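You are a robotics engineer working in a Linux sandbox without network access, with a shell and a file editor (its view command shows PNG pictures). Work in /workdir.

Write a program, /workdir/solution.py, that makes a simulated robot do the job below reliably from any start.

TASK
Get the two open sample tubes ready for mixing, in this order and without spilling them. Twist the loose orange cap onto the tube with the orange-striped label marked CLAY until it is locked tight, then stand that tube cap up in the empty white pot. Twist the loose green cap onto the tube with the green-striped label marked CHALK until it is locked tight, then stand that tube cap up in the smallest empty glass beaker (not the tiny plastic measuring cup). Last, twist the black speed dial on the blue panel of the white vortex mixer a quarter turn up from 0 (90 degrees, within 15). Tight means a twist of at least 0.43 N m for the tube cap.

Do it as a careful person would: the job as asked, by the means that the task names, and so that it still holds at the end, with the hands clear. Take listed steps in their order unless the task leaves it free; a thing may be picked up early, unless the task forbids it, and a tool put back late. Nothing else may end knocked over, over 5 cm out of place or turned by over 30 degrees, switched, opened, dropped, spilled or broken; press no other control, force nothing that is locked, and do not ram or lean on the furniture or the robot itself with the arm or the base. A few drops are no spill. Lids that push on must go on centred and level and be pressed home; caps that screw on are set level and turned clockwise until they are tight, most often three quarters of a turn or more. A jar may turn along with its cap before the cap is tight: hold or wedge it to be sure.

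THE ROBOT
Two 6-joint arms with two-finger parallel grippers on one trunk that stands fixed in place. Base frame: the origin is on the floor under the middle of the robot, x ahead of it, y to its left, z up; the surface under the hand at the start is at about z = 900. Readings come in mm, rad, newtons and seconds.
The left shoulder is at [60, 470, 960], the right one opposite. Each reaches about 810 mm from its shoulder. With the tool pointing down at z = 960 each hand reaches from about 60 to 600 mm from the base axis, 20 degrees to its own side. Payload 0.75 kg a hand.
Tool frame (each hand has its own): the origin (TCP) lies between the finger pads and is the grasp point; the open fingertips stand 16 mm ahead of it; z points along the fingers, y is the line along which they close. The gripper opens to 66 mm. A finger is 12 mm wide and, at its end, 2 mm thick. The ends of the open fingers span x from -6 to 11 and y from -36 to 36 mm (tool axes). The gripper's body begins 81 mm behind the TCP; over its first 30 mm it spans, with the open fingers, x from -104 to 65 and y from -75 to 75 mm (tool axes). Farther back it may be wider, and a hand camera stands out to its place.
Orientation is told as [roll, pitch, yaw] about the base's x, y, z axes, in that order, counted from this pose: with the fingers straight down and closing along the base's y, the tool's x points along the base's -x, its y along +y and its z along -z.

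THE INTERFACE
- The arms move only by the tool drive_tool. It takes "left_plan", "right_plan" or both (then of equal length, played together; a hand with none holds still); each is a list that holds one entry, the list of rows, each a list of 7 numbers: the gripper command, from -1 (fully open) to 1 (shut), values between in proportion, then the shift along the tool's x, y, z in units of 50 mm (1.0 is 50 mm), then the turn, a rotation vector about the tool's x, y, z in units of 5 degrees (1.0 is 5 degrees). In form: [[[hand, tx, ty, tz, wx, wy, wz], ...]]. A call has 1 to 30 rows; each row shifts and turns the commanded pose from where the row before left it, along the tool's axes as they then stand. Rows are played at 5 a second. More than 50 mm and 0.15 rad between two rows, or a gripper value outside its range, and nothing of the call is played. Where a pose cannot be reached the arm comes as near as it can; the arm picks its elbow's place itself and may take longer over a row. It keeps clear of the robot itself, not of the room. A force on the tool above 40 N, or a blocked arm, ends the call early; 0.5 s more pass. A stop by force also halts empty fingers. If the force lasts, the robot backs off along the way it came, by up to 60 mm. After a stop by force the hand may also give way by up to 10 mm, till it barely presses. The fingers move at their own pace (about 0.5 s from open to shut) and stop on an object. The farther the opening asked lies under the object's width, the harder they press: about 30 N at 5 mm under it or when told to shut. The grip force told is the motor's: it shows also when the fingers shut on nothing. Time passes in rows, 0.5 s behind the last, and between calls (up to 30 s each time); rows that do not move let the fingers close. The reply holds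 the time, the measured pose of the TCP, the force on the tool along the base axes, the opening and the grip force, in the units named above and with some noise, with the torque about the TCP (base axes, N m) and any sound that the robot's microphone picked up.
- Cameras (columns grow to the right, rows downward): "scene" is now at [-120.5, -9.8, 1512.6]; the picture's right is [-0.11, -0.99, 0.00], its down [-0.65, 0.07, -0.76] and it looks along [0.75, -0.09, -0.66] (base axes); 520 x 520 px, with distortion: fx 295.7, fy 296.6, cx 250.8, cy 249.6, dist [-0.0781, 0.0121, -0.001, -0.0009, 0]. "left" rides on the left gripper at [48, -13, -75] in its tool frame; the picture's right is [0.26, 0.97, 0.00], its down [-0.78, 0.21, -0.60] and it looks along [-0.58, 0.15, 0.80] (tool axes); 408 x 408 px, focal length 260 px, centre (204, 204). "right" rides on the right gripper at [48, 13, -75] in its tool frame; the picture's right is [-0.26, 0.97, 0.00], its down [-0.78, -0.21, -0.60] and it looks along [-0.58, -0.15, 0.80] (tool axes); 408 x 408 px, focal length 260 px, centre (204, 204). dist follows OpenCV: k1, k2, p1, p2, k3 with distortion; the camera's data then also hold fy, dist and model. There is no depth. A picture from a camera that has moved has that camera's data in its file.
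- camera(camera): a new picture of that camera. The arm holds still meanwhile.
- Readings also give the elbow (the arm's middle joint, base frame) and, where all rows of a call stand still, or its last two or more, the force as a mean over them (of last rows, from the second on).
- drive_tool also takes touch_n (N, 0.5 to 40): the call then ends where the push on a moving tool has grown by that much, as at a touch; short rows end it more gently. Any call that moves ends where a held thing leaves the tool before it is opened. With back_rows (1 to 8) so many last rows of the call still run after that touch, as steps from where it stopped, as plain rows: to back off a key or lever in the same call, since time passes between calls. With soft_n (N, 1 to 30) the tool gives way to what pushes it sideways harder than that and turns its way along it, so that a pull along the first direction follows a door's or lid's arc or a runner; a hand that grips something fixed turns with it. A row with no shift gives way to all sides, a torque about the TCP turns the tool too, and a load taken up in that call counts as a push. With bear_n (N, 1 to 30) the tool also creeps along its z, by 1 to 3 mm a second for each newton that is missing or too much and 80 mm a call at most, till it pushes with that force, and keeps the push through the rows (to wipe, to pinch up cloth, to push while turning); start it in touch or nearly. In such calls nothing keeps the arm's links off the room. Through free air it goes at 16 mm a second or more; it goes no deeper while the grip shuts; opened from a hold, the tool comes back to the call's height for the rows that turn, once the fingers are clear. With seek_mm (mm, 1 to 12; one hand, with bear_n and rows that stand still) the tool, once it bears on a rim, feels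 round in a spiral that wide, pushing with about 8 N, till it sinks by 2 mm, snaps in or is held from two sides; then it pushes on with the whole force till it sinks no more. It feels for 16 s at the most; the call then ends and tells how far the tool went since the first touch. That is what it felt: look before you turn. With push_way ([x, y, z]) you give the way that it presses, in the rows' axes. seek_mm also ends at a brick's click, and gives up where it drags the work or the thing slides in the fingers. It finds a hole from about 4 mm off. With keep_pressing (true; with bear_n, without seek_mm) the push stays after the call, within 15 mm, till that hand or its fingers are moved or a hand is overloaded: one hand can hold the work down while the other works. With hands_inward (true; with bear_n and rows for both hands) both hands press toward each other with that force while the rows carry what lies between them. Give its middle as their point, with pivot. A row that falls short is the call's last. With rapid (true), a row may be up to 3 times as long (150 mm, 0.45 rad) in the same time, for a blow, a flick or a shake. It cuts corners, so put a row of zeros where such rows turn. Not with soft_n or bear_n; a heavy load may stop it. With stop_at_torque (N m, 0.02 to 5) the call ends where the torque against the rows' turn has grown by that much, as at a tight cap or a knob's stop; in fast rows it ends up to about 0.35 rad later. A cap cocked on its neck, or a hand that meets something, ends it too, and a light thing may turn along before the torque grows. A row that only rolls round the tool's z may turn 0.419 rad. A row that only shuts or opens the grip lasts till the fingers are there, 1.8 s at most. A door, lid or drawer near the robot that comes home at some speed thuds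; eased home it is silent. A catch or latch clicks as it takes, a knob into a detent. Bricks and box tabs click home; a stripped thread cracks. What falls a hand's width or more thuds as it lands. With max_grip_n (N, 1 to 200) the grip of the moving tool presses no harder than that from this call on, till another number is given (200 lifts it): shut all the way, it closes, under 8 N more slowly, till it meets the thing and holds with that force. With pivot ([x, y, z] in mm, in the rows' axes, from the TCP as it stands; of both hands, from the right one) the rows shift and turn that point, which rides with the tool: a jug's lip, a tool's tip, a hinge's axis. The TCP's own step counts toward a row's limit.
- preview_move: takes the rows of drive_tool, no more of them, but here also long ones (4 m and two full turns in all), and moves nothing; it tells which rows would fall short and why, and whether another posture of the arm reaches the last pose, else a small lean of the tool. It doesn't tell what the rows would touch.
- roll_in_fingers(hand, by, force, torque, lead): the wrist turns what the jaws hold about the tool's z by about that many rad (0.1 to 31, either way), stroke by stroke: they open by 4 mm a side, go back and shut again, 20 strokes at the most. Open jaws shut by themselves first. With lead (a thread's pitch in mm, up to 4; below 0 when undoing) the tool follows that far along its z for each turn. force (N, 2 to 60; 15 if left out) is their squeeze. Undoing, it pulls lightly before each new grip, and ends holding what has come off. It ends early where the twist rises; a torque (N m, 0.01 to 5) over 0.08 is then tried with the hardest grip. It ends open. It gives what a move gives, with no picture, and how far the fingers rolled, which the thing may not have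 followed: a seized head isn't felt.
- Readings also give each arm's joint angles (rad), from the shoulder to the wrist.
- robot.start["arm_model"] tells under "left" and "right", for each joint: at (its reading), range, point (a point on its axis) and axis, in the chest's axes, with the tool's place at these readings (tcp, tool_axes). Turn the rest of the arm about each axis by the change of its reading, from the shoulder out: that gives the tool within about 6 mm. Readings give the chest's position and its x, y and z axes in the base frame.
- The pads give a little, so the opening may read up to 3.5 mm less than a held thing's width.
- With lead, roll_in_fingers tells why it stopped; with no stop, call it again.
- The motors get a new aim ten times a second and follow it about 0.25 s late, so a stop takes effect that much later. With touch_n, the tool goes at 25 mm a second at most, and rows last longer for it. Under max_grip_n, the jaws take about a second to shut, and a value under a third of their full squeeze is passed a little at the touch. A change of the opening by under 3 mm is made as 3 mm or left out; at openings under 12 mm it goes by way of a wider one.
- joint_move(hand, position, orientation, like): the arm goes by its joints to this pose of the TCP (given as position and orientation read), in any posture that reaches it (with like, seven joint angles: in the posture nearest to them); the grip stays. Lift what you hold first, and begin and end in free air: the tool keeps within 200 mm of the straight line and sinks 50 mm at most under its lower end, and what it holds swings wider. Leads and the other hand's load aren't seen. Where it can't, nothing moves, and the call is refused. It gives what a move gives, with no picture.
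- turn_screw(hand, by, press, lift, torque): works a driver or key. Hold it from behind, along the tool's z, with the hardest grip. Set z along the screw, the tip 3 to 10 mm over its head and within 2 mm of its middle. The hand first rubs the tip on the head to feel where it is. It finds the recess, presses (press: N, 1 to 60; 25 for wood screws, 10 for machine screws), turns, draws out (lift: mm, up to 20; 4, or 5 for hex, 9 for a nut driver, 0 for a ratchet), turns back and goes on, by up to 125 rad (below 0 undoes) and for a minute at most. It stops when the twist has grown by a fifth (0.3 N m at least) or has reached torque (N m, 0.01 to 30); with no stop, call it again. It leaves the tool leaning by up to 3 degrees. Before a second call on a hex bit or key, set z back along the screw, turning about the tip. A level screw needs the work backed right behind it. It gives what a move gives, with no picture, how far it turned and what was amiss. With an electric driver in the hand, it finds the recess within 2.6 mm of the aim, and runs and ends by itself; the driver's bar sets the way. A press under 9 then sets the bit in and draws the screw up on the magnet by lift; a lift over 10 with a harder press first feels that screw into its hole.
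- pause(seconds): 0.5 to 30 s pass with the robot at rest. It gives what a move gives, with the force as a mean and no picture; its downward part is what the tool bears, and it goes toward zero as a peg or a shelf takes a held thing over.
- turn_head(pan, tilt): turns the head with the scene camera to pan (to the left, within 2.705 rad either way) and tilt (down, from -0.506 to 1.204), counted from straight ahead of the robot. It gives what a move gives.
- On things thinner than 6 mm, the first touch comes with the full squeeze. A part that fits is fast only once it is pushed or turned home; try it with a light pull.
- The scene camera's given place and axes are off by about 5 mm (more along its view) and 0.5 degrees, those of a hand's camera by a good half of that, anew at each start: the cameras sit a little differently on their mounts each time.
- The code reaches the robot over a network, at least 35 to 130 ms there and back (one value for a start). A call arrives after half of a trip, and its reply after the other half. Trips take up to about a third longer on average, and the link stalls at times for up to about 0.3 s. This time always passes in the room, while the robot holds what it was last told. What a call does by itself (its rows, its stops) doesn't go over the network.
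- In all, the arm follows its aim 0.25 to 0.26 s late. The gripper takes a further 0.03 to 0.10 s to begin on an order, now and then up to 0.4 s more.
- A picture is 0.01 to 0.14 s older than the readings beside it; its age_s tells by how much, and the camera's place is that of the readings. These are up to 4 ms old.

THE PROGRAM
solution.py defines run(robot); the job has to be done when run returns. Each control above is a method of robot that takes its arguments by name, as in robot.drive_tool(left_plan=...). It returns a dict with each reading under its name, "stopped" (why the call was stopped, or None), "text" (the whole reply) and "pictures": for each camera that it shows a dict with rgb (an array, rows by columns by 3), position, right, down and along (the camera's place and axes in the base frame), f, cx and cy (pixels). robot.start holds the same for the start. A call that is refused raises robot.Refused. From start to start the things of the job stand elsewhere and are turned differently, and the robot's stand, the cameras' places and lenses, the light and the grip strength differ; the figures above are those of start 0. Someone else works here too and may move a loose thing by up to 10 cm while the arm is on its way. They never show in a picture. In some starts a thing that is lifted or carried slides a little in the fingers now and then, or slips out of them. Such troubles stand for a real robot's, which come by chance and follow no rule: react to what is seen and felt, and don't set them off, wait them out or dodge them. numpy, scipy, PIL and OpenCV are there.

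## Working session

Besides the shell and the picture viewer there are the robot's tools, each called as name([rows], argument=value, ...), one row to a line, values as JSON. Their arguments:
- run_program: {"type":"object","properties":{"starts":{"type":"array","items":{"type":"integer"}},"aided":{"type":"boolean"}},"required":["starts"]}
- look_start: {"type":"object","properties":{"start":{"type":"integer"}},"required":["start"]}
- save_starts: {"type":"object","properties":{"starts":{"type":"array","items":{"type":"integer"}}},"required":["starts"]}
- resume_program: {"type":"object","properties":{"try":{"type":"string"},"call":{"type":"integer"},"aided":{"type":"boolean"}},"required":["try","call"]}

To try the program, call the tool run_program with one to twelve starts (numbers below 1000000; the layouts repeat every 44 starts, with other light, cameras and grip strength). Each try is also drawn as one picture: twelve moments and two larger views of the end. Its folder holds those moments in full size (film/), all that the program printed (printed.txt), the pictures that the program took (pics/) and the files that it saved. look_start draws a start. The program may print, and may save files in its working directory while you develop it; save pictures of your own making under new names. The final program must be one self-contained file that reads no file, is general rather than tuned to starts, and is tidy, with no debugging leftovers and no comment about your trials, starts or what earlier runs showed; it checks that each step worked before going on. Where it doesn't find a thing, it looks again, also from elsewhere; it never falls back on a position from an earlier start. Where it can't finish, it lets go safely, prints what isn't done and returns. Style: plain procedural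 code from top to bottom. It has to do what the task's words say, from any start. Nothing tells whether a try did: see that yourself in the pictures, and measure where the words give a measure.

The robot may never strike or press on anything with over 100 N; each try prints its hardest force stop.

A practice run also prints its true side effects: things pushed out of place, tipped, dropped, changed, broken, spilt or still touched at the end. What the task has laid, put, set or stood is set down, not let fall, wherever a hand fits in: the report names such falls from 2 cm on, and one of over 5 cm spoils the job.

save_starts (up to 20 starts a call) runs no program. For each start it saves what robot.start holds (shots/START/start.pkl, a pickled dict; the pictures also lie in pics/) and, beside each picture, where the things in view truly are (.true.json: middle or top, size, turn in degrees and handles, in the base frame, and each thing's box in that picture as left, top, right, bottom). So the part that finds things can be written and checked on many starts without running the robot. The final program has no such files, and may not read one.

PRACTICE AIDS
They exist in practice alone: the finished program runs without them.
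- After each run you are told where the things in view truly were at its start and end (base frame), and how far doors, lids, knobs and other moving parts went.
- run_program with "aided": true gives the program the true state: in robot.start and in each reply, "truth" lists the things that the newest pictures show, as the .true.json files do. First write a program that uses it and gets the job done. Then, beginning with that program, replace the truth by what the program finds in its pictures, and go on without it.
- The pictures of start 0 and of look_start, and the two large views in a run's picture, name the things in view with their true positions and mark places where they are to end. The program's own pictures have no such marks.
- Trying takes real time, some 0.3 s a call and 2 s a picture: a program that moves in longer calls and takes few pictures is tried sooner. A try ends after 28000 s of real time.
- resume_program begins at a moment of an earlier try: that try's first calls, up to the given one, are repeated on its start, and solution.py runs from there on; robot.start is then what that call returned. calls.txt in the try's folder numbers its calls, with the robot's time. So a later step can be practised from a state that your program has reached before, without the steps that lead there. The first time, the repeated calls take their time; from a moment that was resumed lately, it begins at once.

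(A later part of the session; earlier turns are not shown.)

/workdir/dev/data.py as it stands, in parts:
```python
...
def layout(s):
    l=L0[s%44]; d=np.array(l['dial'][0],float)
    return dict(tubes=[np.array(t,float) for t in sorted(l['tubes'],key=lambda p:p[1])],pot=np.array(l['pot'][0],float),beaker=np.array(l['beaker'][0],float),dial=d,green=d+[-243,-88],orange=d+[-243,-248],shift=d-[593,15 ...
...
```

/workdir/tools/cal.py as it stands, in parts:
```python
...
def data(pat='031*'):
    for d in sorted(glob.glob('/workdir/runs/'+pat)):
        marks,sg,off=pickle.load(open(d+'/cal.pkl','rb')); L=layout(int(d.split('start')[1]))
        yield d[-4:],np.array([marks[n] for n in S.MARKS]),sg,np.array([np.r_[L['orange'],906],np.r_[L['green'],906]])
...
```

run_program(starts=[4404,4407,4408,4409,4411,4414,4416,4417,4418,4420,4421,4424], aided=true)

```text
start 4404: the program ran to its end; ended at 522 s after 291 calls; force stops 0; side effects: none; picture: runs/042_start4404/film.png
truly, at the start (base frame, mm): sample tube middle [453.0, -184.0, 955.0], turned 152.0 degrees; rod pot middle [652.0, -65.0, 945.0], turned 144.0 degrees; sample tube middle [453.0, 151.0, 955.0], turned 121.0 degrees; small beaker middle [649.0, 59.0, 936.0], turned 10.0 degrees; vortex speed dial middle [643.0, 208.0, 953.0], turned to 0.0 degrees (shut 0.0, open 180.0); tube cap middle [400.0, 120.0, 906.0], turned -90.0 degrees; tube cap middle [400.0, -40.0, 906.0], turned -90.0 degrees; tube cap middle [391.0, -440.0, 993.0], turned -110.0 degrees; glass beaker middle [458.0, -387.0, 945.0], turned -115.0 degrees; sample tube middle [391.0, -440.0, 948.0], turned -110.0 degrees; measuring cup middle [592.0, -245.0, 919.0], turned -90.0 degrees
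truly, at the end (base frame, mm): sample tube middle [655.0, -69.0, 959.0], turned 139.0 degrees; rod pot middle [652.0, -65.0, 945.0], turned 144.0 degrees; sample tube middle [652.0, 56.0, 959.0], turned 71.0 degrees; small beaker middle [649.0, 59.0, 936.0], turned 10.0 degrees; vortex speed dial middle [642.0, 209.0, 953.0], turned to 87.1 degrees (shut 0.0, open 180.0); tube cap middle [391.0, -440.0, 993.0], turned -110.0 degrees; sample tube middle [391.0, -440.0, 948.0], turned -110.0 degrees; glass beaker middle [458.0, -387.0, 945.0], turned -115.0 degrees; steel nut middle [419.0, -540.0, 902.0], turned -75.0 degrees; rate key middle [564.0, -457.0, 945.0], slid to -0.0 (shut 0.0, open 2.0); volume key middle [564.0, -481.0, 945.0], slid to -0.0 (shut 0.0, open 2.0); stop key middle [564.0, -505.0, 945.0], slid to -0.0 (shut 0.0, open 2.0); syringe tip cap middle [440.0, -622.0, 908.0], turned -90.0 degrees; run key middle [564.0, -529.0, 945.0], slid to -0.0 (shut 0.0, open 2.0); stir dial middle [609.0, 420.0, 951.0], turned to 0.0 degrees (shut 0.0, open 180.0); heat dial middle [609.0, 520.0, 951.0], turned to 0.0 degrees (shut 0.0, open 180.0)
truly, parts that move: vortex speed dial turns from 0 (shut) to 180 (open) degrees: 0 at the start, 0 to 87.1 on the way, 87.1 at the end; stir dial turns from 0 (shut) to 180 (open) degrees: 0 at the start, 0 to 0 on the way, 0 at the end; heat dial turns from 0 (shut) to 180 (open) degrees: 0 at the start, 0 to 0 on the way, 0 at the end; rate key slides from 0 (shut) to 2 (open) mm: -0 at the start, -0 to -0 on the way, -0 at the end; volume key slides from 0 (shut) to 2 (open) mm: -0 at the start, -0 to -0 on the way, -0 at the end; stop key slides from 0 (shut) to 2 (open) mm: -0 at the start, -0 to -0 on the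 way, -0 at the end; run key slides from 0 (shut) to 2 (open) mm: -0 at the start, -0 to -0 on the way, -0 at the end; vortex cup slides from 0 (shut) to 4 (open) mm: -0 at the start, -0 to -0 on the way, -0 at the end
Done.

start 4407: the program ran to its end; ended at 501 s after 293 calls; force stops 0; side effects: none; picture: runs/042_start4407/film.png
truly, at the start (base frame, mm): sample tube middle [453.0, -147.0, 955.0], turned 44.0 degrees; rod pot middle [560.0, 2.0, 945.0], turned 19.0 degrees; sample tube middle [454.0, 275.0, 955.0], turned -149.0 degrees; small beaker middle [650.0, 48.0, 936.0], turned -137.0 degrees; vortex speed dial middle [593.0, 258.0, 953.0], turned to 0.0 degrees (shut 0.0, open 180.0); tube cap middle [341.0, -390.0, 993.0], turned -110.0 degrees; sample tube middle [341.0, -390.0, 948.0], turned -110.0 degrees; steel nut middle [369.0, -490.0, 902.0], turned -75.0 degrees; glass beaker middle [408.0, -337.0, 945.0], turned -115.0 degrees; tube cap middle [350.0, 170.0, 906.0], turned -90.0 degrees; syringe tip cap middle [390.0, -572.0, 908.0], turned -90.0 degrees; run key middle [514.0, -479.0, 945.0], slid to -0.0 (shut 0.0, open 2.0); stop key middle [514.0, -455.0, 945.0], slid to -0.0 (shut 0.0, open 2.0); volume key middle [514.0, -431.0, 945.0], slid to -0.0 (shut 0.0, open 2.0); rate key middle [514.0, -407.0, 945.0], slid to -0.0 (shut 0.0, open 2.0); tube cap middle [350.0, 10.0, 906.0], turned -90.0 degrees
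truly, at the end (base frame, mm): sample tube middle [561.0, 2.0, 959.0], turned 28.0 degrees; rod pot middle [560.0, 2.0, 945.0], turned 19.0 degrees; sample tube middle [650.0, 47.0, 959.0], turned -154.0 degrees; small beaker middle [650.0, 48.0, 936.0], turned -137.0 degrees; vortex speed dial middle [593.0, 257.0, 953.0], turned to 87.4 degrees (shut 0.0, open 180.0); tube cap middle [341.0, -390.0, 993.0], turned -110.0 degrees; sample tube middle [341.0, -390.0, 948.0], turned -110.0 degrees; glass beaker middle [408.0, -337.0, 945.0], turned -115.0 degrees; rubber stopper middle [403.0, -353.0, 922.0], turned -90.0 degrees; steel nut middle [369.0, -490.0, 902.0], turned -75.0 degrees; rate key middle [514.0, -407.0, 945.0], slid to -0.0 (shut 0.0, open 2.0); volume key middle [514.0, -431.0, 945.0], slid to -0.0 (shut 0.0, open 2.0); stop key middle [514.0, -455.0, 945.0], slid to -0.0 (shut 0.0, open 2.0); run key middle [514.0, -479.0, 945.0], slid to -0.0 (shut 0.0, open 2.0); syringe tip cap middle [390.0, -572.0, 908.0], turned -90.0 degrees; stir dial middle [559.0, 470.0, 951.0], turned to 0.0 degrees (shut 0.0, open 180.0)
truly, parts that move: vortex speed dial turns from 0 (shut) to 180 (open) degrees: 0 at the start, 0 to 87.4 on the way, 87.4 at the end; run key slides from 0 (shut) to 2 (open) mm: -0 at the start, -0 to -0 on the way, -0 at the end; stop key slides from 0 (shut) to 2 (open) mm: -0 at the start, -0 to -0 on the way, -0 at the end; volume key slides from 0 (shut) to 2 (open) mm: -0 at the start, -0 to -0 on the way, -0 at the end; rate key slides from 0 (shut) to 2 (open) mm: -0 at the start, -0 to -0 on the way, -0 at the end; stir dial turns from 0 (shut) to 180 (open) degrees: 0 at the start, 0 to 0 on the way, 0 at the end; vortex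 cup slides from 0 (shut) to 4 (open) mm: -0 at the start, -0 to -0 on the way, -0 at the end; heat dial turns from 0 (shut) to 180 (open) degrees: 0 at the start, 0 to 0 on the way, 0 at the end
Done.

start 4408: the program ran to its end; ended at 664 s after 373 calls; force stops 0; side effects: none; picture: runs/042_start4408/film.png
truly, at the start (base frame, mm): sample tube middle [476.0, -193.0, 955.0], turned -100.0 degrees; rod pot middle [592.0, -172.0, 945.0], turned -104.0 degrees; sample tube middle [509.0, 168.0, 955.0], turned 1.0 degrees; small beaker middle [539.0, 21.0, 936.0], turned -58.0 degrees; vortex speed dial middle [593.0, 158.0, 953.0], turned to 0.0 degrees (shut 0.0, open 180.0); tube cap middle [341.0, -490.0, 993.0], turned -110.0 degrees; sample tube middle [341.0, -490.0, 948.0], turned -110.0 degrees; glass beaker middle [408.0, -437.0, 945.0], turned -115.0 degrees; rubber stopper middle [403.0, -453.0, 922.0], turned -90.0 degrees; steel nut middle [369.0, -590.0, 902.0], turned -75.0 degrees; rate key middle [514.0, -507.0, 945.0], slid to -0.0 (shut 0.0, open 2.0); volume key middle [514.0, -531.0, 945.0], slid to -0.0 (shut 0.0, open 2.0); stop key middle [514.0, -555.0, 945.0], slid to -0.0 (shut 0.0, open 2.0); run key middle [514.0, -579.0, 945.0], slid to -0.0 (shut 0.0, open 2.0); heat dial middle [559.0, 470.0, 951.0], turned to 0.0 degrees (shut 0.0, open 180.0); syringe tip cap middle [390.0, -672.0, 908.0], turned -90.0 degrees
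truly, at the end (base frame, mm): sample tube middle [593.0, -171.0, 959.0], turned -114.0 degrees; rod pot middle [592.0, -172.0, 945.0], turned -104.0 degrees; sample tube middle [538.0, 19.0, 959.0], turned -29.0 degrees; small beaker middle [539.0, 21.0, 936.0], turned -58.0 degrees; vortex speed dial middle [594.0, 157.0, 953.0], turned to 89.0 degrees (shut 0.0, open 180.0); tube cap middle [341.0, -490.0, 993.0], turned -110.0 degrees; sample tube middle [341.0, -490.0, 948.0], turned -110.0 degrees; glass beaker middle [408.0, -437.0, 945.0], turned -115.0 degrees; rubber stopper middle [403.0, -453.0, 922.0], turned -90.0 degrees; rate key middle [514.0, -507.0, 945.0], slid to -0.0 (shut 0.0, open 2.0); steel nut middle [369.0, -590.0, 902.0], turned -75.0 degrees; stir dial middle [559.0, 370.0, 951.0], turned to 0.0 degrees (shut 0.0, open 180.0); volume key middle [514.0, -531.0, 945.0], slid to -0.0 (shut 0.0, open 2.0); heat dial middle [559.0, 470.0, 951.0], turned to 0.0 degrees (shut 0.0, open 180.0); stop key middle [514.0, -555.0, 945.0], slid to -0.0 (shut 0.0, open 2.0); run key middle [514.0, -579.0, 945.0], slid to -0.0 (shut 0.0, open 2.0)
truly, parts that move: vortex speed dial turns from 0 (shut) to 180 (open) degrees: 0 at the start, 0 to 89 on the way, 89 at the end; rate key slides from 0 (shut) to 2 (open) mm: -0 at the start, -0 to -0 on the way, -0 at the end; volume key slides from 0 (shut) to 2 (open) mm: -0 at the start, -0 to -0 on the way, -0 at the end; stop key slides from 0 (shut) to 2 (open) mm: -0 at the start, -0 to -0 on the way, -0 at the end; run key slides from 0 (shut) to 2 (open) mm: -0 at the start, -0 to -0 on the way, -0 at the end; heat dial turns from 0 (shut) to 180 (open) degrees: 0 at the start, 0 to 0 on the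 way, 0 at the end; stir dial turns from 0 (shut) to 180 (open) degrees: 0 at the start, 0 to 0 on the way, 0 at the end; vortex cup slides from 0 (shut) to 4 (open) mm: -0 at the start, -0 to -0 on the way, -0 at the end
Done.

start 4409: the program ran to its end; ended at 550 s after 319 calls; force stops 0; side effects: none; picture: runs/042_start4409/film.png
truly, at the start (base frame, mm): sample tube middle [417.0, -249.0, 955.0], turned -158.0 degrees; rod pot middle [554.0, -111.0, 945.0], turned -83.0 degrees; sample tube middle [355.0, 197.0, 955.0], turned 175.0 degrees; small beaker middle [623.0, -10.0, 936.0], turned 118.0 degrees; vortex speed dial middle [593.0, 158.0, 953.0], turned to 0.0 degrees (shut 0.0, open 180.0); tube cap middle [350.0, -90.0, 906.0], turned -90.0 degrees; tube cap middle [350.0, 70.0, 906.0], turned -90.0 degrees; measuring cup middle [542.0, -295.0, 919.0], turned -90.0 degrees; glass beaker middle [408.0, -437.0, 945.0], turned -115.0 degrees
truly, at the end (base frame, mm): sample tube middle [554.0, -110.0, 959.0], turned -172.0 degrees; rod pot middle [554.0, -111.0, 945.0], turned -83.0 degrees; sample tube middle [623.0, -8.0, 959.0], turned 117.0 degrees; small beaker middle [623.0, -10.0, 936.0], turned 118.0 degrees; vortex speed dial middle [593.0, 158.0, 953.0], turned to 87.6 degrees (shut 0.0, open 180.0); tube cap middle [341.0, -490.0, 993.0], turned -110.0 degrees; sample tube middle [341.0, -490.0, 948.0], turned -110.0 degrees; glass beaker middle [408.0, -437.0, 945.0], turned -115.0 degrees; rubber stopper middle [403.0, -453.0, 922.0], turned -90.0 degrees; rate key middle [514.0, -507.0, 945.0], slid to -0.0 (shut 0.0, open 2.0); steel nut middle [369.0, -590.0, 902.0], turned -75.0 degrees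; volume key middle [514.0, -531.0, 945.0], slid to -0.0 (shut 0.0, open 2.0); stir dial middle [559.0, 370.0, 951.0], turned to 0.0 degrees (shut 0.0, open 180.0); stop key middle [514.0, -555.0, 945.0], slid to -0.0 (shut 0.0, open 2.0); heat dial middle [559.0, 470.0, 951.0], turned to 0.0 degrees (shut 0.0, open 180.0); run key middle [514.0, -579.0, 945.0], slid to -0.0 (shut 0.0, open 2.0)
truly, parts that move: vortex speed dial turns from 0 (shut) to 180 (open) degrees: 0 at the start, 0 to 87.6 on the way, 87.6 at the end; stir dial turns from 0 (shut) to 180 (open) degrees: 0 at the start, 0 to 0 on the way, 0 at the end; heat dial turns from 0 (shut) to 180 (open) degrees: 0 at the start, 0 to 0 on the way, 0 at the end; rate key slides from 0 (shut) to 2 (open) mm: -0 at the start, -0 to -0 on the way, -0 at the end; volume key slides from 0 (shut) to 2 (open) mm: -0 at the start, -0 to -0 on the way, -0 at the end; stop key slides from 0 (shut) to 2 (open) mm: -0 at the start, -0 to -0 on the way, -0 at the end; run key slides from 0 (shut) to 2 (open) mm: -0 at the start, -0 to -0 on the way, -0 at the end; vortex cup slides from 0 (shut) to 4 (open) mm: -0 at the start, -0 to -0 on the way, -0 at the end
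Done.

start 4411: the program ran to its end; ended at 584 s after 315 calls; force stops 0; side effects: none; picture: runs/042_start4411/film.png
truly, at the start (base frame, mm): sample tube middle [410.0, -19.0, 955.0], turned 1.0 degrees; rod pot middle [527.0, -189.0, 945.0], turned 126.0 degrees; sample tube middle [462.0, 118.0, 955.0], turned 15.0 degrees; small beaker middle [662.0, -92.0, 936.0], turned -43.0 degrees; vortex speed dial middle [593.0, 158.0, 953.0], turned to 0.0 degrees (shut 0.0, open 180.0); tube cap middle [350.0, -90.0, 906.0], turned -90.0 degrees; tube cap middle [350.0, 70.0, 906.0], turned -90.0 degrees; stir dial middle [559.0, 370.0, 951.0], turned to 0.0 degrees (shut 0.0, open 180.0); vortex cup middle [673.0, 180.0, 994.0], slid to -0.0 (shut 0.0, open 4.0); measuring cup middle [542.0, -295.0, 919.0], turned -90.0 degrees; vortex mixer middle [658.0, 180.0, 941.0], turned -90.0 degrees; tube cap middle [341.0, -490.0, 993.0], turned -110.0 degrees; glass beaker middle [408.0, -437.0, 945.0], turned -115.0 degrees; heat dial middle [559.0, 470.0, 951.0], turned to 0.0 degrees (shut 0.0, open 180.0)
truly, at the end (base frame, mm): sample tube middle [528.0, -190.0, 959.0], turned -46.0 degrees; rod pot middle [527.0, -189.0, 945.0], turned 126.0 degrees; sample tube middle [663.0, -92.0, 959.0], turned -58.0 degrees; small beaker middle [662.0, -92.0, 936.0], turned -43.0 degrees; vortex speed dial middle [593.0, 158.0, 953.0], turned to 87.3 degrees (shut 0.0, open 180.0); tube cap middle [341.0, -490.0, 993.0], turned -110.0 degrees; sample tube middle [341.0, -490.0, 948.0], turned -110.0 degrees; glass beaker middle [408.0, -437.0, 945.0], turned -115.0 degrees; rubber stopper middle [403.0, -454.0, 922.0], turned -90.0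 degrees; steel nut middle [369.0, -590.0, 902.0], turned -75.0 degrees; rate key middle [514.0, -507.0, 945.0], slid to -0.0 (shut 0.0, open 2.0); volume key middle [514.0, -531.0, 945.0], slid to -0.0 (shut 0.0, open 2.0); stir dial middle [559.0, 370.0, 951.0], turned to 0.0 degrees (shut 0.0, open 180.0); tube cap middle [528.0, -190.0, 1011.0], turned 163.0 degrees; heat dial middle [559.0, 470.0, 951.0], turned to 0.0 degrees (shut 0.0, open 180.0); stop key middle [514.0, -555.0, 945.0], slid to -0.0 (shut 0.0, open 2.0)
truly, parts that move: vortex speed dial turns from 0 (shut) to 180 (open) degrees: 0 at the start, 0 to 87.3 on the way, 87.3 at the end; stir dial turns from 0 (shut) to 180 (open) degrees: 0 at the start, 0 to 0 on the way, 0 at the end; vortex cup slides from 0 (shut) to 4 (open) mm: -0 at the start, -0 to -0 on the way, -0 at the end; heat dial turns from 0 (shut) to 180 (open) degrees: 0 at the start, 0 to 0 on the way, 0 at the end; rate key slides from 0 (shut) to 2 (open) mm: -0 at the start, -0 to -0 on the way, -0 at the end; volume key slides from 0 (shut) to 2 (open) mm: -0 at the start, -0 to -0 on the way, -0 at the end; stop key slides from 0 (shut) to 2 (open) mm: -0 at the start, -0 to -0 on the way, -0 at the end; run key slides from 0 (shut) to 2 (open) mm: -0 at the start, -0 to -0 on the way, -0 at the end
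Done.

start 4414: the program ran to its end; ended at 540 s after 317 calls; force stops 0; side effects: none; picture: runs/042_start4414/film.png
truly, at the start (base frame, mm): sample tube middle [498.0, -236.0, 955.0], turned 138.0 degrees; rod pot middle [575.0, -201.0, 945.0], turned 154.0 degrees; sample tube middle [454.0, -127.0, 955.0], turned 56.0 degrees; small beaker middle [673.0, -68.0, 936.0], turned 137.0 degrees; vortex speed dial middle [593.0, 58.0, 953.0], turned to 0.0 degrees (shut 0.0, open 180.0); tube cap middle [350.0, -190.0, 906.0], turned -90.0 degrees; tube cap middle [350.0, -30.0, 906.0], turned -90.0 degrees; heat dial middle [559.0, 370.0, 951.0], turned to 0.0 degrees (shut 0.0, open 180.0); beaker with blue crystals middle [580.0, 485.0, 947.0], turned -90.0 degrees; large beaker middle [595.0, 590.0, 956.0], turned -90.0 degrees; stir dial middle [559.0, 270.0, 951.0], turned to 0.0 degrees (shut 0.0, open 180.0); measuring cup middle [542.0, -395.0, 919.0], turned -90.0 degrees; glass beaker middle [408.0, -537.0, 945.0], turned -115.0 degrees; tube cap middle [341.0, -590.0, 993.0], turned -110.0 degrees
truly, at the end (base frame, mm): sample tube middle [578.0, -202.0, 959.0], turned 111.0 degrees; rod pot middle [575.0, -201.0, 945.0], turned 154.0 degrees; sample tube middle [673.0, -68.0, 959.0], turned 17.0 degrees; small beaker middle [673.0, -68.0, 936.0], turned 137.0 degrees; vortex speed dial middle [593.0, 57.0, 953.0], turned to 89.2 degrees (shut 0.0, open 180.0); tube cap middle [341.0, -590.0, 993.0], turned -110.0 degrees; glass beaker middle [408.0, -537.0, 945.0], turned -115.0 degrees; sample tube middle [341.0, -590.0, 948.0], turned -110.0 degrees; rubber stopper middle [403.0, -554.0, 922.0], turned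 -90.0 degrees; heat dial middle [559.0, 370.0, 951.0], turned to 0.0 degrees (shut 0.0, open 180.0); measuring cup middle [542.0, -395.0, 919.0], turned -90.0 degrees; stir dial middle [559.0, 270.0, 951.0], turned to 0.0 degrees (shut 0.0, open 180.0); tube cap middle [578.0, -202.0, 1011.0], turned 99.0 degrees; rate key middle [514.0, -607.0, 945.0], slid to -0.0 (shut 0.0, open 2.0); beaker with blue crystals middle [580.0, 485.0, 947.0], turned -90.0 degrees; volume key middle [514.0, -631.0, 945.0], slid to -0.0 (shut 0.0, open 2.0)
truly, parts that move: vortex speed dial turns from 0 (shut) to 180 (open) degrees: 0 at the start, 0 to 89.3 on the way, 89.2 at the end; heat dial turns from 0 (shut) to 180 (open) degrees: 0 at the start, 0 to 0 on the way, 0 at the end; stir dial turns from 0 (shut) to 180 (open) degrees: 0 at the start, 0 to 0 on the way, 0 at the end; rate key slides from 0 (shut) to 2 (open) mm: -0 at the start, -0 to -0 on the way, -0 at the end; volume key slides from 0 (shut) to 2 (open) mm: -0 at the start, -0 to -0 on the way, -0 at the end; stop key slides from 0 (shut) to 2 (open) mm: -0 at the start, -0 to -0 on the way, -0 at the end; vortex cup slides from 0 (shut) to 4 (open) mm: -0 at the start, -0 to -0 on the way, -0 at the end; run key slides from 0 (shut) to 2 (open) mm: -0 at the start, -0 to -0 on the way, -0 at the end
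Done.

start 4416: the program ran to its end; ended at 502 s after 286 calls; force stops 0; side effects: none; picture: runs/042_start4416/film.png
truly, at the start (base frame, mm): sample tube middle [418.0, -272.0, 955.0], turned 82.0 degrees; rod pot middle [667.0, -136.0, 945.0], turned 117.0 degrees; sample tube middle [373.0, 170.0, 955.0], turned -46.0 degrees; small beaker middle [599.0, -9.0, 936.0], turned -115.0 degrees; vortex speed dial middle [593.0, 108.0, 953.0], turned to 0.0 degrees (shut 0.0, open 180.0); tube cap middle [350.0, -140.0, 906.0], turned -90.0 degrees; tube cap middle [350.0, 20.0, 906.0], turned -90.0 degrees; stir dial middle [559.0, 320.0, 951.0], turned to 0.0 degrees (shut 0.0, open 180.0); measuring cup middle [542.0, -345.0, 919.0], turned -90.0 degrees; vortex cup middle [673.0, 130.0, 994.0], slid to -0.0 (shut 0.0, open 4.0)
truly, at the end (base frame, mm): sample tube middle [667.0, -135.0, 959.0], turned 79.0 degrees; rod pot middle [667.0, -136.0, 945.0], turned 117.0 degrees; sample tube middle [600.0, -8.0, 959.0], turned -95.0 degrees; small beaker middle [599.0, -9.0, 936.0], turned -115.0 degrees; vortex speed dial middle [593.0, 107.0, 953.0], turned to 89.6 degrees (shut 0.0, open 180.0); tube cap middle [341.0, -540.0, 993.0], turned -110.0 degrees; sample tube middle [341.0, -540.0, 948.0], turned -110.0 degrees; glass beaker middle [408.0, -487.0, 945.0], turned -115.0 degrees; rubber stopper middle [403.0, -503.0, 922.0], turned -90.0 degrees; heat dial middle [559.0, 420.0, 951.0], turned to 0.0 degrees (shut 0.0, open 180.0); rate key middle [514.0, -557.0, 945.0], slid to -0.0 (shut 0.0, open 2.0); stir dial middle [559.0, 320.0, 951.0], turned to 0.0 degrees (shut 0.0, open 180.0); steel nut middle [369.0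, -640.0, 902.0], turned -75.0 degrees; volume key middle [514.0, -581.0, 945.0], slid to -0.0 (shut 0.0, open 2.0); measuring cup middle [542.0, -345.0, 919.0], turned -90.0 degrees; stop key middle [514.0, -605.0, 945.0], slid to -0.0 (shut 0.0, open 2.0)
truly, parts that move: vortex speed dial turns from 0 (shut) to 180 (open) degrees: 0 at the start, 0 to 89.6 on the way, 89.6 at the end; stir dial turns from 0 (shut) to 180 (open) degrees: 0 at the start, 0 to 0 on the way, 0 at the end; vortex cup slides from 0 (shut) to 4 (open) mm: -0 at the start, -0 to -0 on the way, -0 at the end; heat dial turns from 0 (shut) to 180 (open) degrees: 0 at the start, 0 to 0 on the way, 0 at the end; rate key slides from 0 (shut) to 2 (open) mm: -0 at the start, -0 to -0 on the way, -0 at the end; volume key slides from 0 (shut) to 2 (open) mm: -0 at the start, -0 to -0 on the way, -0 at the end; stop key slides from 0 (shut) to 2 (open) mm: -0 at the start, -0 to -0 on the way, -0 at the end; run key slides from 0 (shut) to 2 (open) mm: -0 at the start, -0 to -0 on the way, -0 at the end
Done.

start 4417: the program ran to its end; ended at 516 s after 290 calls; force stops 0; side effects: none; picture: runs/042_start4417/film.png
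truly, at the start (base frame, mm): sample tube middle [378.0, -227.0, 955.0], turned 53.0 degrees; rod pot middle [663.0, -110.0, 945.0], turned 89.0 degrees; sample tube middle [495.0, 98.0, 955.0], turned 176.0 degrees; small beaker middle [517.0, -104.0, 936.0], turned 98.0 degrees; vortex speed dial middle [593.0, 158.0, 953.0], turned to 0.0 degrees (shut 0.0, open 180.0); tube cap middle [350.0, -90.0, 906.0], turned -90.0 degrees; tube cap middle [350.0, 70.0, 906.0], turned -90.0 degrees; heat dial middle [559.0, 470.0, 951.0], turned to 0.0 degrees (shut 0.0, open 180.0); stir dial middle [559.0, 370.0, 951.0], turned to 0.0 degrees (shut 0.0, open 180.0); beaker with blue crystals middle [580.0, 585.0, 947.0], turned -90.0 degrees; measuring cup middle [542.0, -295.0, 919.0], turned -90.0 degrees; glass beaker middle [408.0, -437.0, 945.0], turned -115.0 degrees; large beaker middle [595.0, 690.0, 956.0], turned -90.0 degrees; hotplate stirrer middle [653.0, 420.0, 945.0], turned -90.0 degrees; sample tube middle [341.0, -490.0, 948.0], turned -110.0 degrees
truly, at the end (base frame, mm): sample tube middle [664.0, -110.0, 959.0], turned 5.0 degrees; rod pot middle [663.0, -110.0, 945.0], turned 89.0 degrees; sample tube middle [518.0, -103.0, 959.0], turned 139.0 degrees; small beaker middle [517.0, -104.0, 936.0], turned 98.0 degrees; vortex speed dial middle [593.0, 158.0, 953.0], turned to 89.0 degrees (shut 0.0, open 180.0); tube cap middle [341.0, -490.0, 993.0], turned -110.0 degrees; sample tube middle [341.0, -490.0, 948.0], turned -110.0 degrees; glass beaker middle [408.0, -437.0, 945.0], turned -115.0 degrees; rubber stopper middle [403.0, -453.0, 922.0], turned -90.0 degrees; steel nut middle [369.0, -590.0, 902.0], turned -75.0 degrees; stir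 dial middle [559.0, 370.0, 951.0], turned to 0.0 degrees (shut 0.0, open 180.0); heat dial middle [559.0, 470.0, 951.0], turned to 0.0 degrees (shut 0.0, open 180.0); run key middle [514.0, -579.0, 945.0], slid to -0.0 (shut 0.0, open 2.0); measuring cup middle [542.0, -295.0, 919.0], turned -90.0 degrees; tube cap middle [518.0, -103.0, 1011.0], turned 135.0 degrees; beaker with blue crystals middle [580.0, 585.0, 947.0], turned -90.0 degrees
truly, parts that move: vortex speed dial turns from 0 (shut) to 180 (open) degrees: 0 at the start, 0 to 89 on the way, 89 at the end; heat dial turns from 0 (shut) to 180 (open) degrees: 0 at the start, 0 to 0 on the way, 0 at the end; stir dial turns from 0 (shut) to 180 (open) degrees: 0 at the start, 0 to 0 on the way, 0 at the end; vortex cup slides from 0 (shut) to 4 (open) mm: -0 at the start, -0 to -0 on the way, -0 at the end; rate key slides from 0 (shut) to 2 (open) mm: -0 at the start, -0 to -0 on the way, -0 at the end; volume key slides from 0 (shut) to 2 (open) mm: -0 at the start, -0 to -0 on the way, -0 at the end; stop key slides from 0 (shut) to 2 (open) mm: -0 at the start, -0 to -0 on the way, -0 at the end; run key slides from 0 (shut) to 2 (open) mm: -0 at the start, -0 to -0 on the way, -0 at the end
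Done.

start 4418: the program ran to its end; ended at 525 s after 312 calls; force stops 0; side effects: none; picture: runs/042_start4418/film.png
truly, at the start (base frame, mm): sample tube middle [490.0, -264.0, 955.0], turned 16.0 degrees; rod pot middle [583.0, -284.0, 945.0], turned -163.0 degrees; sample tube middle [411.0, 125.0, 955.0], turned 40.0 degrees; small beaker middle [667.0, -145.0, 936.0], turned -144.0 degrees; vortex speed dial middle [593.0, 58.0, 953.0], turned to 0.0 degrees (shut 0.0, open 180.0); tube cap middle [350.0, -190.0, 906.0], turned -90.0 degrees; tube cap middle [350.0, -30.0, 906.0], turned -90.0 degrees; heat dial middle [559.0, 370.0, 951.0], turned to 0.0 degrees (shut 0.0, open 180.0); beaker with blue crystals middle [580.0, 485.0, 947.0], turned -90.0 degrees; large beaker middle [595.0, 590.0, 956.0], turned -90.0 degrees; stir dial middle [559.0, 270.0, 951.0], turned to 0.0 degrees (shut 0.0, open 180.0); measuring cup middle [542.0, -395.0, 919.0], turned -90.0 degrees; glass beaker middle [408.0, -537.0, 945.0], turned -115.0 degrees; tube cap middle [341.0, -590.0, 993.0], turned -110.0 degrees
truly, at the end (base frame, mm): sample tube middle [581.0, -283.0, 959.0], turned -23.0 degrees; rod pot middle [583.0, -284.0, 945.0], turned -163.0 degrees; sample tube middle [666.0, -147.0, 959.0], turned -16.0 degrees; small beaker middle [667.0, -145.0, 936.0], turned -144.0 degrees; vortex speed dial middle [593.0, 58.0, 953.0], turned to 89.5 degrees (shut 0.0, open 180.0); tube cap middle [341.0, -590.0, 993.0], turned -110.0 degrees; sample tube middle [341.0, -590.0, 948.0], turned -110.0 degrees; glass beaker middle [408.0, -537.0, 945.0], turned -115.0 degrees; rubber stopper middle [403.0, -553.0, 922.0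], turned -90.0 degrees; heat dial middle [559.0, 370.0, 951.0], turned to 0.0 degrees (shut 0.0, open 180.0); tube cap middle [581.0, -283.0, 1011.0], turned 89.0 degrees; stir dial middle [559.0, 270.0, 951.0], turned to 0.0 degrees (shut 0.0, open 180.0); measuring cup middle [542.0, -395.0, 919.0], turned -90.0 degrees; rate key middle [514.0, -607.0, 945.0], slid to -0.0 (shut 0.0, open 2.0); beaker with blue crystals middle [580.0, 485.0, 947.0], turned -90.0 degrees; volume key middle [514.0, -631.0, 945.0], slid to -0.0 (shut 0.0, open 2.0)
truly, parts that move: vortex speed dial turns from 0 (shut) to 180 (open) degrees: 0 at the start, 0 to 89.5 on the way, 89.5 at the end; heat dial turns from 0 (shut) to 180 (open) degrees: 0 at the start, 0 to 0 on the way, 0 at the end; stir dial turns from 0 (shut) to 180 (open) degrees: 0 at the start, 0 to 0 on the way, 0 at the end; rate key slides from 0 (shut) to 2 (open) mm: -0 at the start, -0 to -0 on the way, -0 at the end; volume key slides from 0 (shut) to 2 (open) mm: -0 at the start, -0 to -0 on the way, -0 at the end; stop key slides from 0 (shut) to 2 (open) mm: -0 at the start, -0 to -0 on the way, -0 at the end; vortex cup slides from 0 (shut) to 4 (open) mm: -0 at the start, -0 to -0 on the way, -0 at the end; run key slides from 0 (shut) to 2 (open) mm: -0 at the start, -0 to -0 on the way, -0 at the end
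Done.

start 4420: the program ran to its end; ended at 517 s after 302 calls; force stops 0; side effects: none; picture: runs/042_start4420/film.png
truly, at the start (base frame, mm): sample tube middle [484.0, -35.0, 955.0], turned -39.0 degrees; rod pot middle [568.0, -188.0, 945.0], turned 131.0 degrees; sample tube middle [378.0, 219.0, 955.0], turned -170.0 degrees; small beaker middle [626.0, 56.0, 936.0], turned 138.0 degrees; vortex speed dial middle [593.0, 158.0, 953.0], turned to 0.0 degrees (shut 0.0, open 180.0); tube cap middle [341.0, -490.0, 993.0], turned -110.0 degrees; sample tube middle [341.0, -490.0, 948.0], turned -110.0 degrees; glass beaker middle [408.0, -437.0, 945.0], turned -115.0 degrees; rubber stopper middle [403.0, -453.0, 922.0], turned -90.0 degrees; steel nut middle [369.0, -590.0, 902.0], turned -75.0 degrees; tube cap middle [350.0, 70.0, 906.0], turned -90.0 degrees; rate key middle [514.0, -507.0, 945.0], slid to -0.0 (shut 0.0, open 2.0); volume key middle [514.0, -531.0, 945.0], slid to -0.0 (shut 0.0, open 2.0); stop key middle [514.0, -555.0, 945.0], slid to -0.0 (shut 0.0, open 2.0); run key middle [514.0, -579.0, 945.0], slid to -0.0 (shut 0.0, open 2.0); syringe tip cap middle [390.0, -672.0, 908.0], turned -90.0 degrees
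truly, at the end (base frame, mm): sample tube middle [569.0, -186.0, 959.0], turned -82.0 degrees; rod pot middle [568.0, -188.0, 945.0], turned 131.0 degrees; sample tube middle [626.0, 54.0, 959.0], turned 151.0 degrees; small beaker middle [626.0, 56.0, 936.0], turned 138.0 degrees; vortex speed dial middle [593.0, 158.0, 953.0], turned to 88.6 degrees (shut 0.0, open 180.0); tube cap middle [341.0, -490.0, 993.0], turned -110.0 degrees; sample tube middle [341.0, -490.0, 948.0], turned -110.0 degrees; glass beaker middle [408.0, -437.0, 945.0], turned -115.0 degrees; rubber stopper middle [403.0, -453.0, 922.0], turned -90.0 degrees; steel nut middle [369.0, -590.0, 902.0], turned -75.0 degrees; stir dial middle [559.0, 370.0, 951.0], turned to 0.0 degrees (shut 0.0, open 180.0); heat dial middle [559.0, 470.0, 951.0], turned to 0.0 degrees (shut 0.0, open 180.0); run key middle [514.0, -579.0, 945.0], slid to -0.0 (shut 0.0, open 2.0); measuring cup middle [542.0, -295.0, 919.0], turned -90.0 degrees; tube cap middle [569.0, -186.0, 1011.0], turned 137.0 degrees; beaker with blue crystals middle [580.0, 585.0, 947.0], turned -90.0 degrees
truly, parts that move: vortex speed dial turns from 0 (shut) to 180 (open) degrees: 0 at the start, 0 to 88.6 on the way, 88.6 at the end; rate key slides from 0 (shut) to 2 (open) mm: -0 at the start, -0 to -0 on the way, -0 at the end; volume key slides from 0 (shut) to 2 (open) mm: -0 at the start, -0 to -0 on the way, -0 at the end; stop key slides from 0 (shut) to 2 (open) mm: -0 at the start, -0 to -0 on the way, -0 at the end; run key slides from 0 (shut) to 2 (open) mm: -0 at the start, -0 to -0 on the way, -0 at the end; stir dial turns from 0 (shut) to 180 (open) degrees: 0 at the start, 0 to 0 on the way, 0 at the end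; heat dial turns from 0 (shut) to 180 (open) degrees: 0 at the start, 0 to 0 on the way, 0 at the end; vortex cup slides from 0 (shut) to 4 (open) mm: -0 at the start, -0 to -0 on the way, -0 at the end
Done.

start 4421: the program ran to its end; ended at 501 s after 282 calls; force stops 0; side effects: none; picture: runs/042_start4421/film.png
truly, at the start (base frame, mm): sample tube middle [376.0, -195.0, 955.0], turned 80.0 degrees; rod pot middle [633.0, -142.0, 945.0], turned -70.0 degrees; sample tube middle [468.0, -7.0, 955.0], turned 7.0 degrees; small beaker middle [575.0, 10.0, 936.0], turned 85.0 degrees; vortex speed dial middle [593.0, 158.0, 953.0], turned to 0.0 degrees (shut 0.0, open 180.0); tube cap middle [350.0, -90.0, 906.0], turned -90.0 degrees; heat dial middle [559.0, 470.0, 951.0], turned to 0.0 degrees (shut 0.0, open 180.0); tube cap middle [350.0, 70.0, 906.0], turned -90.0 degrees; stir dial middle [559.0, 370.0, 951.0], turned to 0.0 degrees (shut 0.0, open 180.0); beaker with blue crystals middle [580.0, 585.0, 947.0], turned -90.0 degrees; tube cap middle [341.0, -490.0, 993.0], turned -110.0 degrees; measuring cup middle [542.0, -295.0, 919.0], turned -90.0 degrees; glass beaker middle [408.0, -437.0, 945.0], turned -115.0 degrees; large beaker middle [595.0, 690.0, 956.0], turned -90.0 degrees; sample tube middle [341.0, -490.0, 948.0], turned -110.0 degrees; hotplate stirrer middle [653.0, 420.0, 945.0], turned -90.0 degrees
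truly, at the end (base frame, mm): sample tube middle [632.0, -141.0, 959.0], turned 61.0 degrees; rod pot middle [633.0, -142.0, 945.0], turned -70.0 degrees; sample tube middle [576.0, 5.0, 959.0], turned 0.0 degrees; small beaker middle [575.0, 10.0, 936.0], turned 85.0 degrees; vortex speed dial middle [593.0, 157.0, 953.0], turned to 89.4 degrees (shut 0.0, open 180.0); tube cap middle [341.0, -490.0, 993.0], turned -110.0 degrees; sample tube middle [341.0, -490.0, 948.0], turned -110.0 degrees; glass beaker middle [408.0, -437.0, 945.0], turned -115.0 degrees; rubber stopper middle [403.0, -454.0, 922.0], turned -90.0 degrees; rate key middle [514.0, -507.0, 945.0], slid to -0.0 (shut 0.0, open 2.0); steel nut middle [369.0, -590.0, 902.0], turned -75.0 degrees; volume key middle [514.0, -531.0, 945.0], slid to -0.0 (shut 0.0, open 2.0); stir dial middle [559.0, 370.0, 951.0], turned to 0.0 degrees (shut 0.0, open 180.0); heat dial middle [559.0, 470.0, 951.0], turned to 0.0 degrees (shut 0.0, open 180.0); stop key middle [514.0, -555.0, 945.0], slid to -0.0 (shut 0.0, open 2.0); run key middle [514.0, -579.0, 945.0], slid to -0.0 (shut 0.0, open 2.0)
truly, parts that move: vortex speed dial turns from 0 (shut) to 180 (open) degrees: 0 at the start, 0 to 89.4 on the way, 89.4 at the end; heat dial turns from 0 (shut) to 180 (open) degrees: 0 at the start, 0 to 0 on the way, 0 at the end; stir dial turns from 0 (shut) to 180 (open) degrees: 0 at the start, 0 to 0 on the way, 0 at the end; rate key slides from 0 (shut) to 2 (open) mm: -0 at the start, -0 to -0 on the way, -0 at the end; volume key slides from 0 (shut) to 2 (open) mm: -0 at the start, -0 to -0 on the way, -0 at the end; stop key slides from 0 (shut) to 2 (open) mm: -0 at the start, -0 to -0 on the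 way, -0 at the end; run key slides from 0 (shut) to 2 (open) mm: -0 at the start, -0 to -0 on the way, -0 at the end; vortex cup slides from 0 (shut) to 4 (open) mm: -0 at the start, -0 to -0 on the way, -0 at the end
Done.

start 4424: the program ran to its end; ended at 563 s after 337 calls; force stops 0; side effects: none; picture: runs/042_start4424/film.png
truly, at the start (base frame, mm): sample tube middle [452.0, -87.0, 955.0], turned 0.0 degrees; rod pot middle [560.0, 5.0, 945.0], turned 1.0 degrees; sample tube middle [433.0, 244.0, 955.0], turned -75.0 degrees; small beaker middle [676.0, 120.0, 936.0], turned 133.0 degrees; vortex speed dial middle [593.0, 258.0, 953.0], turned to 0.0 degrees (shut 0.0, open 180.0); tube cap middle [341.0, -390.0, 993.0], turned -110.0 degrees; sample tube middle [341.0, -390.0, 948.0], turned -110.0 degrees; steel nut middle [369.0, -490.0, 902.0], turned -75.0 degrees; tube cap middle [350.0, 170.0, 906.0], turned -90.0 degrees; glass beaker middle [408.0, -337.0, 945.0], turned -115.0 degrees; syringe tip cap middle [390.0, -572.0, 908.0], turned -90.0 degrees; run key middle [514.0, -479.0, 945.0], slid to -0.0 (shut 0.0, open 2.0); stop key middle [514.0, -455.0, 945.0], slid to -0.0 (shut 0.0, open 2.0); volume key middle [514.0, -431.0, 945.0], slid to -0.0 (shut 0.0, open 2.0); rate key middle [514.0, -407.0, 945.0], slid to -0.0 (shut 0.0, open 2.0); tube cap middle [350.0, 10.0, 906.0], turned -90.0 degrees
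truly, at the end (base frame, mm): sample tube middle [560.0, 1.0, 959.0], turned -16.0 degrees; rod pot middle [560.0, 5.0, 945.0], turned 1.0 degrees; sample tube middle [678.0, 118.0, 959.0], turned -78.0 degrees; small beaker middle [676.0, 120.0, 936.0], turned 133.0 degrees; vortex speed dial middle [593.0, 257.0, 953.0], turned to 89.0 degrees (shut 0.0, open 180.0); tube cap middle [341.0, -390.0, 993.0], turned -110.0 degrees; sample tube middle [341.0, -390.0, 948.0], turned -110.0 degrees; glass beaker middle [408.0, -337.0, 945.0], turned -115.0 degrees; rubber stopper middle [403.0, -353.0, 922.0], turned -90.0 degrees; steel nut middle [369.0, -490.0, 902.0], turned -75.0 degrees; rate key middle [514.0, -407.0, 945.0], slid to -0.0 (shut 0.0, open 2.0); volume key middle [514.0, -431.0, 945.0], slid to -0.0 (shut 0.0, open 2.0); stop key middle [514.0, -455.0, 945.0], slid to -0.0 (shut 0.0, open 2.0); run key middle [514.0, -479.0, 945.0], slid to -0.0 (shut 0.0, open 2.0); syringe tip cap middle [390.0, -572.0, 908.0], turned -90.0 degrees; stir dial middle [559.0, 470.0, 951.0], turned to 0.0 degrees (shut 0.0, open 180.0)
truly, parts that move: vortex speed dial turns from 0 (shut) to 180 (open) degrees: 0 at the start, 0 to 89.1 on the way, 89 at the end; run key slides from 0 (shut) to 2 (open) mm: -0 at the start, -0 to -0 on the way, -0 at the end; stop key slides from 0 (shut) to 2 (open) mm: -0 at the start, -0 to -0 on the way, -0 at the end; volume key slides from 0 (shut) to 2 (open) mm: -0 at the start, -0 to -0 on the way, -0 at the end; rate key slides from 0 (shut) to 2 (open) mm: -0 at the start, -0 to -0 on the way, -0 at the end; stir dial turns from 0 (shut) to 180 (open) degrees: 0 at the start, 0 to 0 on the way, 0 at the end; vortex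 cup slides from 0 (shut) to 4 (open) mm: -0 at the start, -0 to -0 on the way, -0 at the end; heat dial turns from 0 (shut) to 180 (open) degrees: 0 at the start, 0 to 0 on the way, 0 at the end
Done.
```

```bash
cd /workdir; for d in runs/042_*; do echo -n "${d: -4} "; awk '/ steer /{s++; if(s%3==0){split($4,a,","); printf "| %s ", a[3]}} / slide /{split($3,a,","); printf "%.1f ", a[3]} / run /{printf "R "}' $d/dbg.txt | tr -d ']'; echo; done; for d in runs/042_*; do grep -E " (run|tight|XT) |TROUBLE" $d/dbg.txt | sed -E 's/stopped in row ([0-9]+) \(([a-z]+) hand\): the torque gr[a-z ;]*/T\1 /' | awk '$2=="run"{printf "\n%s R %s %s %s", "'${d: -4}'", $3,$4,$5} $2=="tight"{printf " | t %s %s %s", $3,$4,$5} $2=="XT"&&$3!="free"{printf " | %s rel %.0f tube %.0f T %s", $3,($4-$5+720)%360,$5,$7} $3=="free"{printf " | free %s",$4} $2=="TROUBLE"{print}'; done
```

```text
4404 | -2.4 -3.1 -3.7 R | 1. 0.9 -3.7 R 
4407 | -2.3 -3.5 R | -0.6 -0.6 -2.1 -4.9 R 
4408 | -3.7 R | -0.851 -1.6 -4.5 R 
4409 | -3.7 R | -0.736 -0.7 -3.4 -4.8 R 
4411 | 0.838 -0.5 -1.8 -2.2 -5.6 R | -3.8 R 
4414 | -2.5 -4.1 R | 0.328 -0.5 -2.2 -6.0 R 
4416 | -2.8 -3.4 -4.7 R | -3.3 -3.2 -5.1 R 
4417 | -0.4 -0.9 -3.3 -3.7 R | -4.6 R 
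4418 | 0.388 0.4 0.2 -2.1 -2.7 -5.8 R | -3.9 R 
4420 | -1.4 -1.5 -1.6 -1.6 -2.0 -7.4 R | -2.8 -3.9 R 
4421 | -4.5 R | -6.3 R 
4424 | -6.5 R | -1.9 -2.1 -3.0 -3.1 -3.1 -3.0 -2.9 -2.7 -2.8 | 2.2 2.2 2.3 -3.5 R 

4404 R T27 1.95 -0.61 | t T9 2.02 0.10 | after rel 354 tube 151 T 0.10 | slip rel 351 tube 136 T 0.48 | free -0.01
4404 R T28 2.16 -0.41 | t T16 2.50 -0.09 | after rel 251 tube 106 T -0.09 | slip rel 244 tube 94 T 0.61 | free 0.01
4407 R T27 1.92 -0.54 | t T10 2.02 0.10 | after rel 91 tube 43 T 0.10 | slip rel 91 tube 25 T 0.42 | free 0.05
4407 R T26 1.74 -0.36 | t T13 1.96 0.05 | after rel 292 tube -162 T 0.05 | slip rel 287 tube -175 T 0.42 | free 0.03
4408 R T28 2.09 -0.48 | t T10 2.22 0.00 | after rel 228 tube -103 T 0.00 | slip rel 226 tube -105 T 0.60 | free 0.02
4408 R T28 1.99 -0.41 | t T17 2.35 -0.29 | after rel 162 tube -14 T -0.29 | slip rel 160 tube -26 T 0.61 | free 0.03
4409 R T26 1.93 -0.42 | t T18 2.34 -0.05 | after rel 290 tube -167 T -0.05 | slip rel 289 tube 177 T 0.64 | free 0.06
4409 R T25 1.77 -0.34 | t T18 2.18 -0.09 | after rel 354 tube 166 T -0.09 | slip rel 353 tube 149 T 0.28 | free 0.03
4411 R T26 1.68 -0.43 | t T13 1.93 0.06 | after rel 211 tube -18 T 0.06 | slip rel 208 tube -33 T 0.60 | free 0.01
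4411 R T27 1.93 -0.33 | t T25 2.58 -0.11 | after rel 151 tube -9 T -0.11 | slip rel 145 tube -21 T 0.54 | free 0.03
4414 R T27 1.81 -0.30 | t T16 2.12 -0.20 | after rel 348 tube 154 T -0.20 | slip rel 348 tube 137 T 0.64 | free 0.03
4414 R T26 1.76 -0.47 | t T19 2.19 -0.04 | after rel 85 tube 41 T -0.04 | slip rel 84 tube 24 T 0.49 | free 0.02
4416 R T26 1.68 -0.41 | t T14 1.92 -0.09 | after rel 140 tube 85 T -0.09 | slip rel 139 tube 69 T 0.58 | free 0.02
4416 R T26 1.80 -0.45 | t T20 2.27 -0.27 | after rel 212 tube -54 T -0.27 | slip rel 212 tube -72 T 0.34 | free 0.02
4417 R T26 1.85 -0.33 | t T13 2.05 -0.01 | after rel 93 tube 47 T -0.01 | slip rel 90 tube 33 T 0.58 | free 0.09
4417 R T26 1.72 -0.43 | t T16 2.05 0.07 | after rel 0 tube 170 T 0.07 | slip rel 355 tube 158 T 0.53 | free 0.03
4418 R T26 1.66 -0.39 | t T20 2.15 -0.06 | after rel 113 tube 13 T -0.06 | slip rel 111 tube 0 T 0.58 | free 0.04
4418 R T27 1.94 -0.43 | t 2.67 0.63 34.20 | after rel 124 tube 15 T 0.63 | free -0.02
4420 R T26 1.66 -0.40 | t T14 1.92 -0.07 | after rel 219 tube -54 T -0.07 | slip rel 218 tube -70 T 0.62 | free 0.04
4420 R T29 2.25 -0.47 | t T17 2.63 -0.03 | after rel 321 tube 177 T -0.03 | free 0.05
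4421 R T26 1.65 -0.39 | t T12 1.83 -0.03 | after rel 83 tube 74 T -0.03 | slip rel 80 tube 59 T 0.50 | free 0.03
4421 R T26 1.74 -0.45 | t T10 1.87 0.09 | after rel 115 tube 15 T 0.09 | slip rel 111 tube 0 T 0.37 | free 0.08
4424 R T26 1.67 -0.31 | t T21 2.15 -0.13 | after rel 168 tube -7 T -0.13 | slip rel 166 tube -22 T 0.62 | free 0.02
4424 R T26 1.75 -0.55 | t T10 1.85 -0.03 | after rel 254 tube -80 T -0.03 | slip rel 247 tube -92 T 0.60 | free 0.04
```

```bash
cd /workdir; cat > tools/moved.py <<'E'
import pickle,sys,glob,numpy as np,re
sys.path.insert(0,'/workdir/dev'); import data
for run in sorted(sum((glob.glob('/workdir/runs/'+p+'_*') for p in sys.argv[1:]),[])):
    s=int(run.split('start')[1]); L=data.layout(s)
    try: lines=[l for l in open(run+'/dbg.txt') if 'survey#' in l and 'CLAY' in l]
    except: continue
    if not lines: continue
    P={m[0].strip():np.array(eval(m[1])) for m in re.findall(r'([A-Za-z ]{3,5})(\[[^\]]*\])',lines[0].split(' ',2)[2])}
    if run==sorted(glob.glob('/workdir/runs/'+sys.argv[1]+'_*'))[0]: print(L, P)
    T=np.array([np.array(x)[:2] for k,v in L.items() for x in (v if np.ndim(v)==2 else [v]) if np.ndim(x)==1])
    d={k:np.linalg.norm(T-p,axis=1).min() for k,p in P.items()}
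    print(s,' '.join('%.0f'%x for x in d.values()),end=' | ')
E
python3 tools/moved.py 039 041 042; echo; grep -h " same " runs/04[12]*/dbg.txt runs/039*/dbg.txt | awk '$NF<0.85' | head; python3 -c "
import pickle;s=pickle.load(open('shots/3/start.pkl','rb'));print([j['range'] for j in s['arm_model']['left']['joints']] if 'joints' in s['arm_model']['left'] else s['arm_model']['left'].keys())"
```

```text
{'tubes': [array([423., -36.]), array([434.,  65.])], 'pot': array([ 606., -153.]), 'beaker': array([599.,  59.]), 'dial': array([593., 158.]), 'green': array([350.,  70.]), 'orange': array([350., -90.]), 'shift': array([0., 0.])} {'orang': array([359., -93.]), 'green': array([360.,  68.]), 'pot': array([ 613., -158.]), 'dial': array([603., 155.]), 'CLAY': array([432., -40.]), 'CHALK': array([444.,  61.]), 'beake': array([609.,  54.])}
2205 9 10 9 10 10 11 11 | 2232 11 11 14 14 10 13 13 | 2235 3 2 4 4 4 2 5 | 2237 7 6 10 4 6 7 9 | 2241 10 10 12 11 11 12 10 | 2254 9 10 6 12 9 10 10 | 2275 9 7 8 11 10 11 8 | 2283 7 7 9 8 9 2 7 | 4413 14 16 19 18 17 17 14 | 4415 2 3 3 4 2 4 2 | 4419 4 4 2 2 4 3 5 | 4426 12 12 12 15 11 12 13 | 4427 4 4 7 8 4 5 3 | 4428 4 5 9 6 6 8 5 | 4430 4 3 3 12 1 3 3 | 4437 1 2 6 4 1 4 3 | 4439 4 4 8 7 5 6 6 | 4440 4 4 7 8 10 7 3 | 4441 11 10 13 17 9 11 12 | 4443 9 9 9 10 8 9 10 | 4404 13 13 11 11 12 13 13 | 4407 5 6 8 7 9 7 7 | 4408 9 7 9 14 7 11 9 | 4409 12 10 15 14 12 12 11 | 4411 7 4 4 4 4 5 8 | 4414 3 1 5 6 3 2 4 | 4416 7 6 8 12 6 6 9 | 4417 11 9 8 10 10 13 9 | 4418 14 14 16 14 15 13 17 | 4420 2 3 6 6 6 1 4 | 4421 4 4 5 6 5 6 5 | 4424 4 4 7 4 5 3 7 | 
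192/397 same beaker 0.68
116/244 same pot 0.69
359/626 same CHALK tube 0.81
164/298 same beaker 0.81
89/185 same pot 0.77
158/297 same pot 0.80
182/342 same beaker 0.83
107/237 same CLAY tube 0.61
202/381 same beaker 0.77
dict_keys(['at', 'range', 'point', 'axis', 'slides', 'tcp', 'tool_axes'])
```

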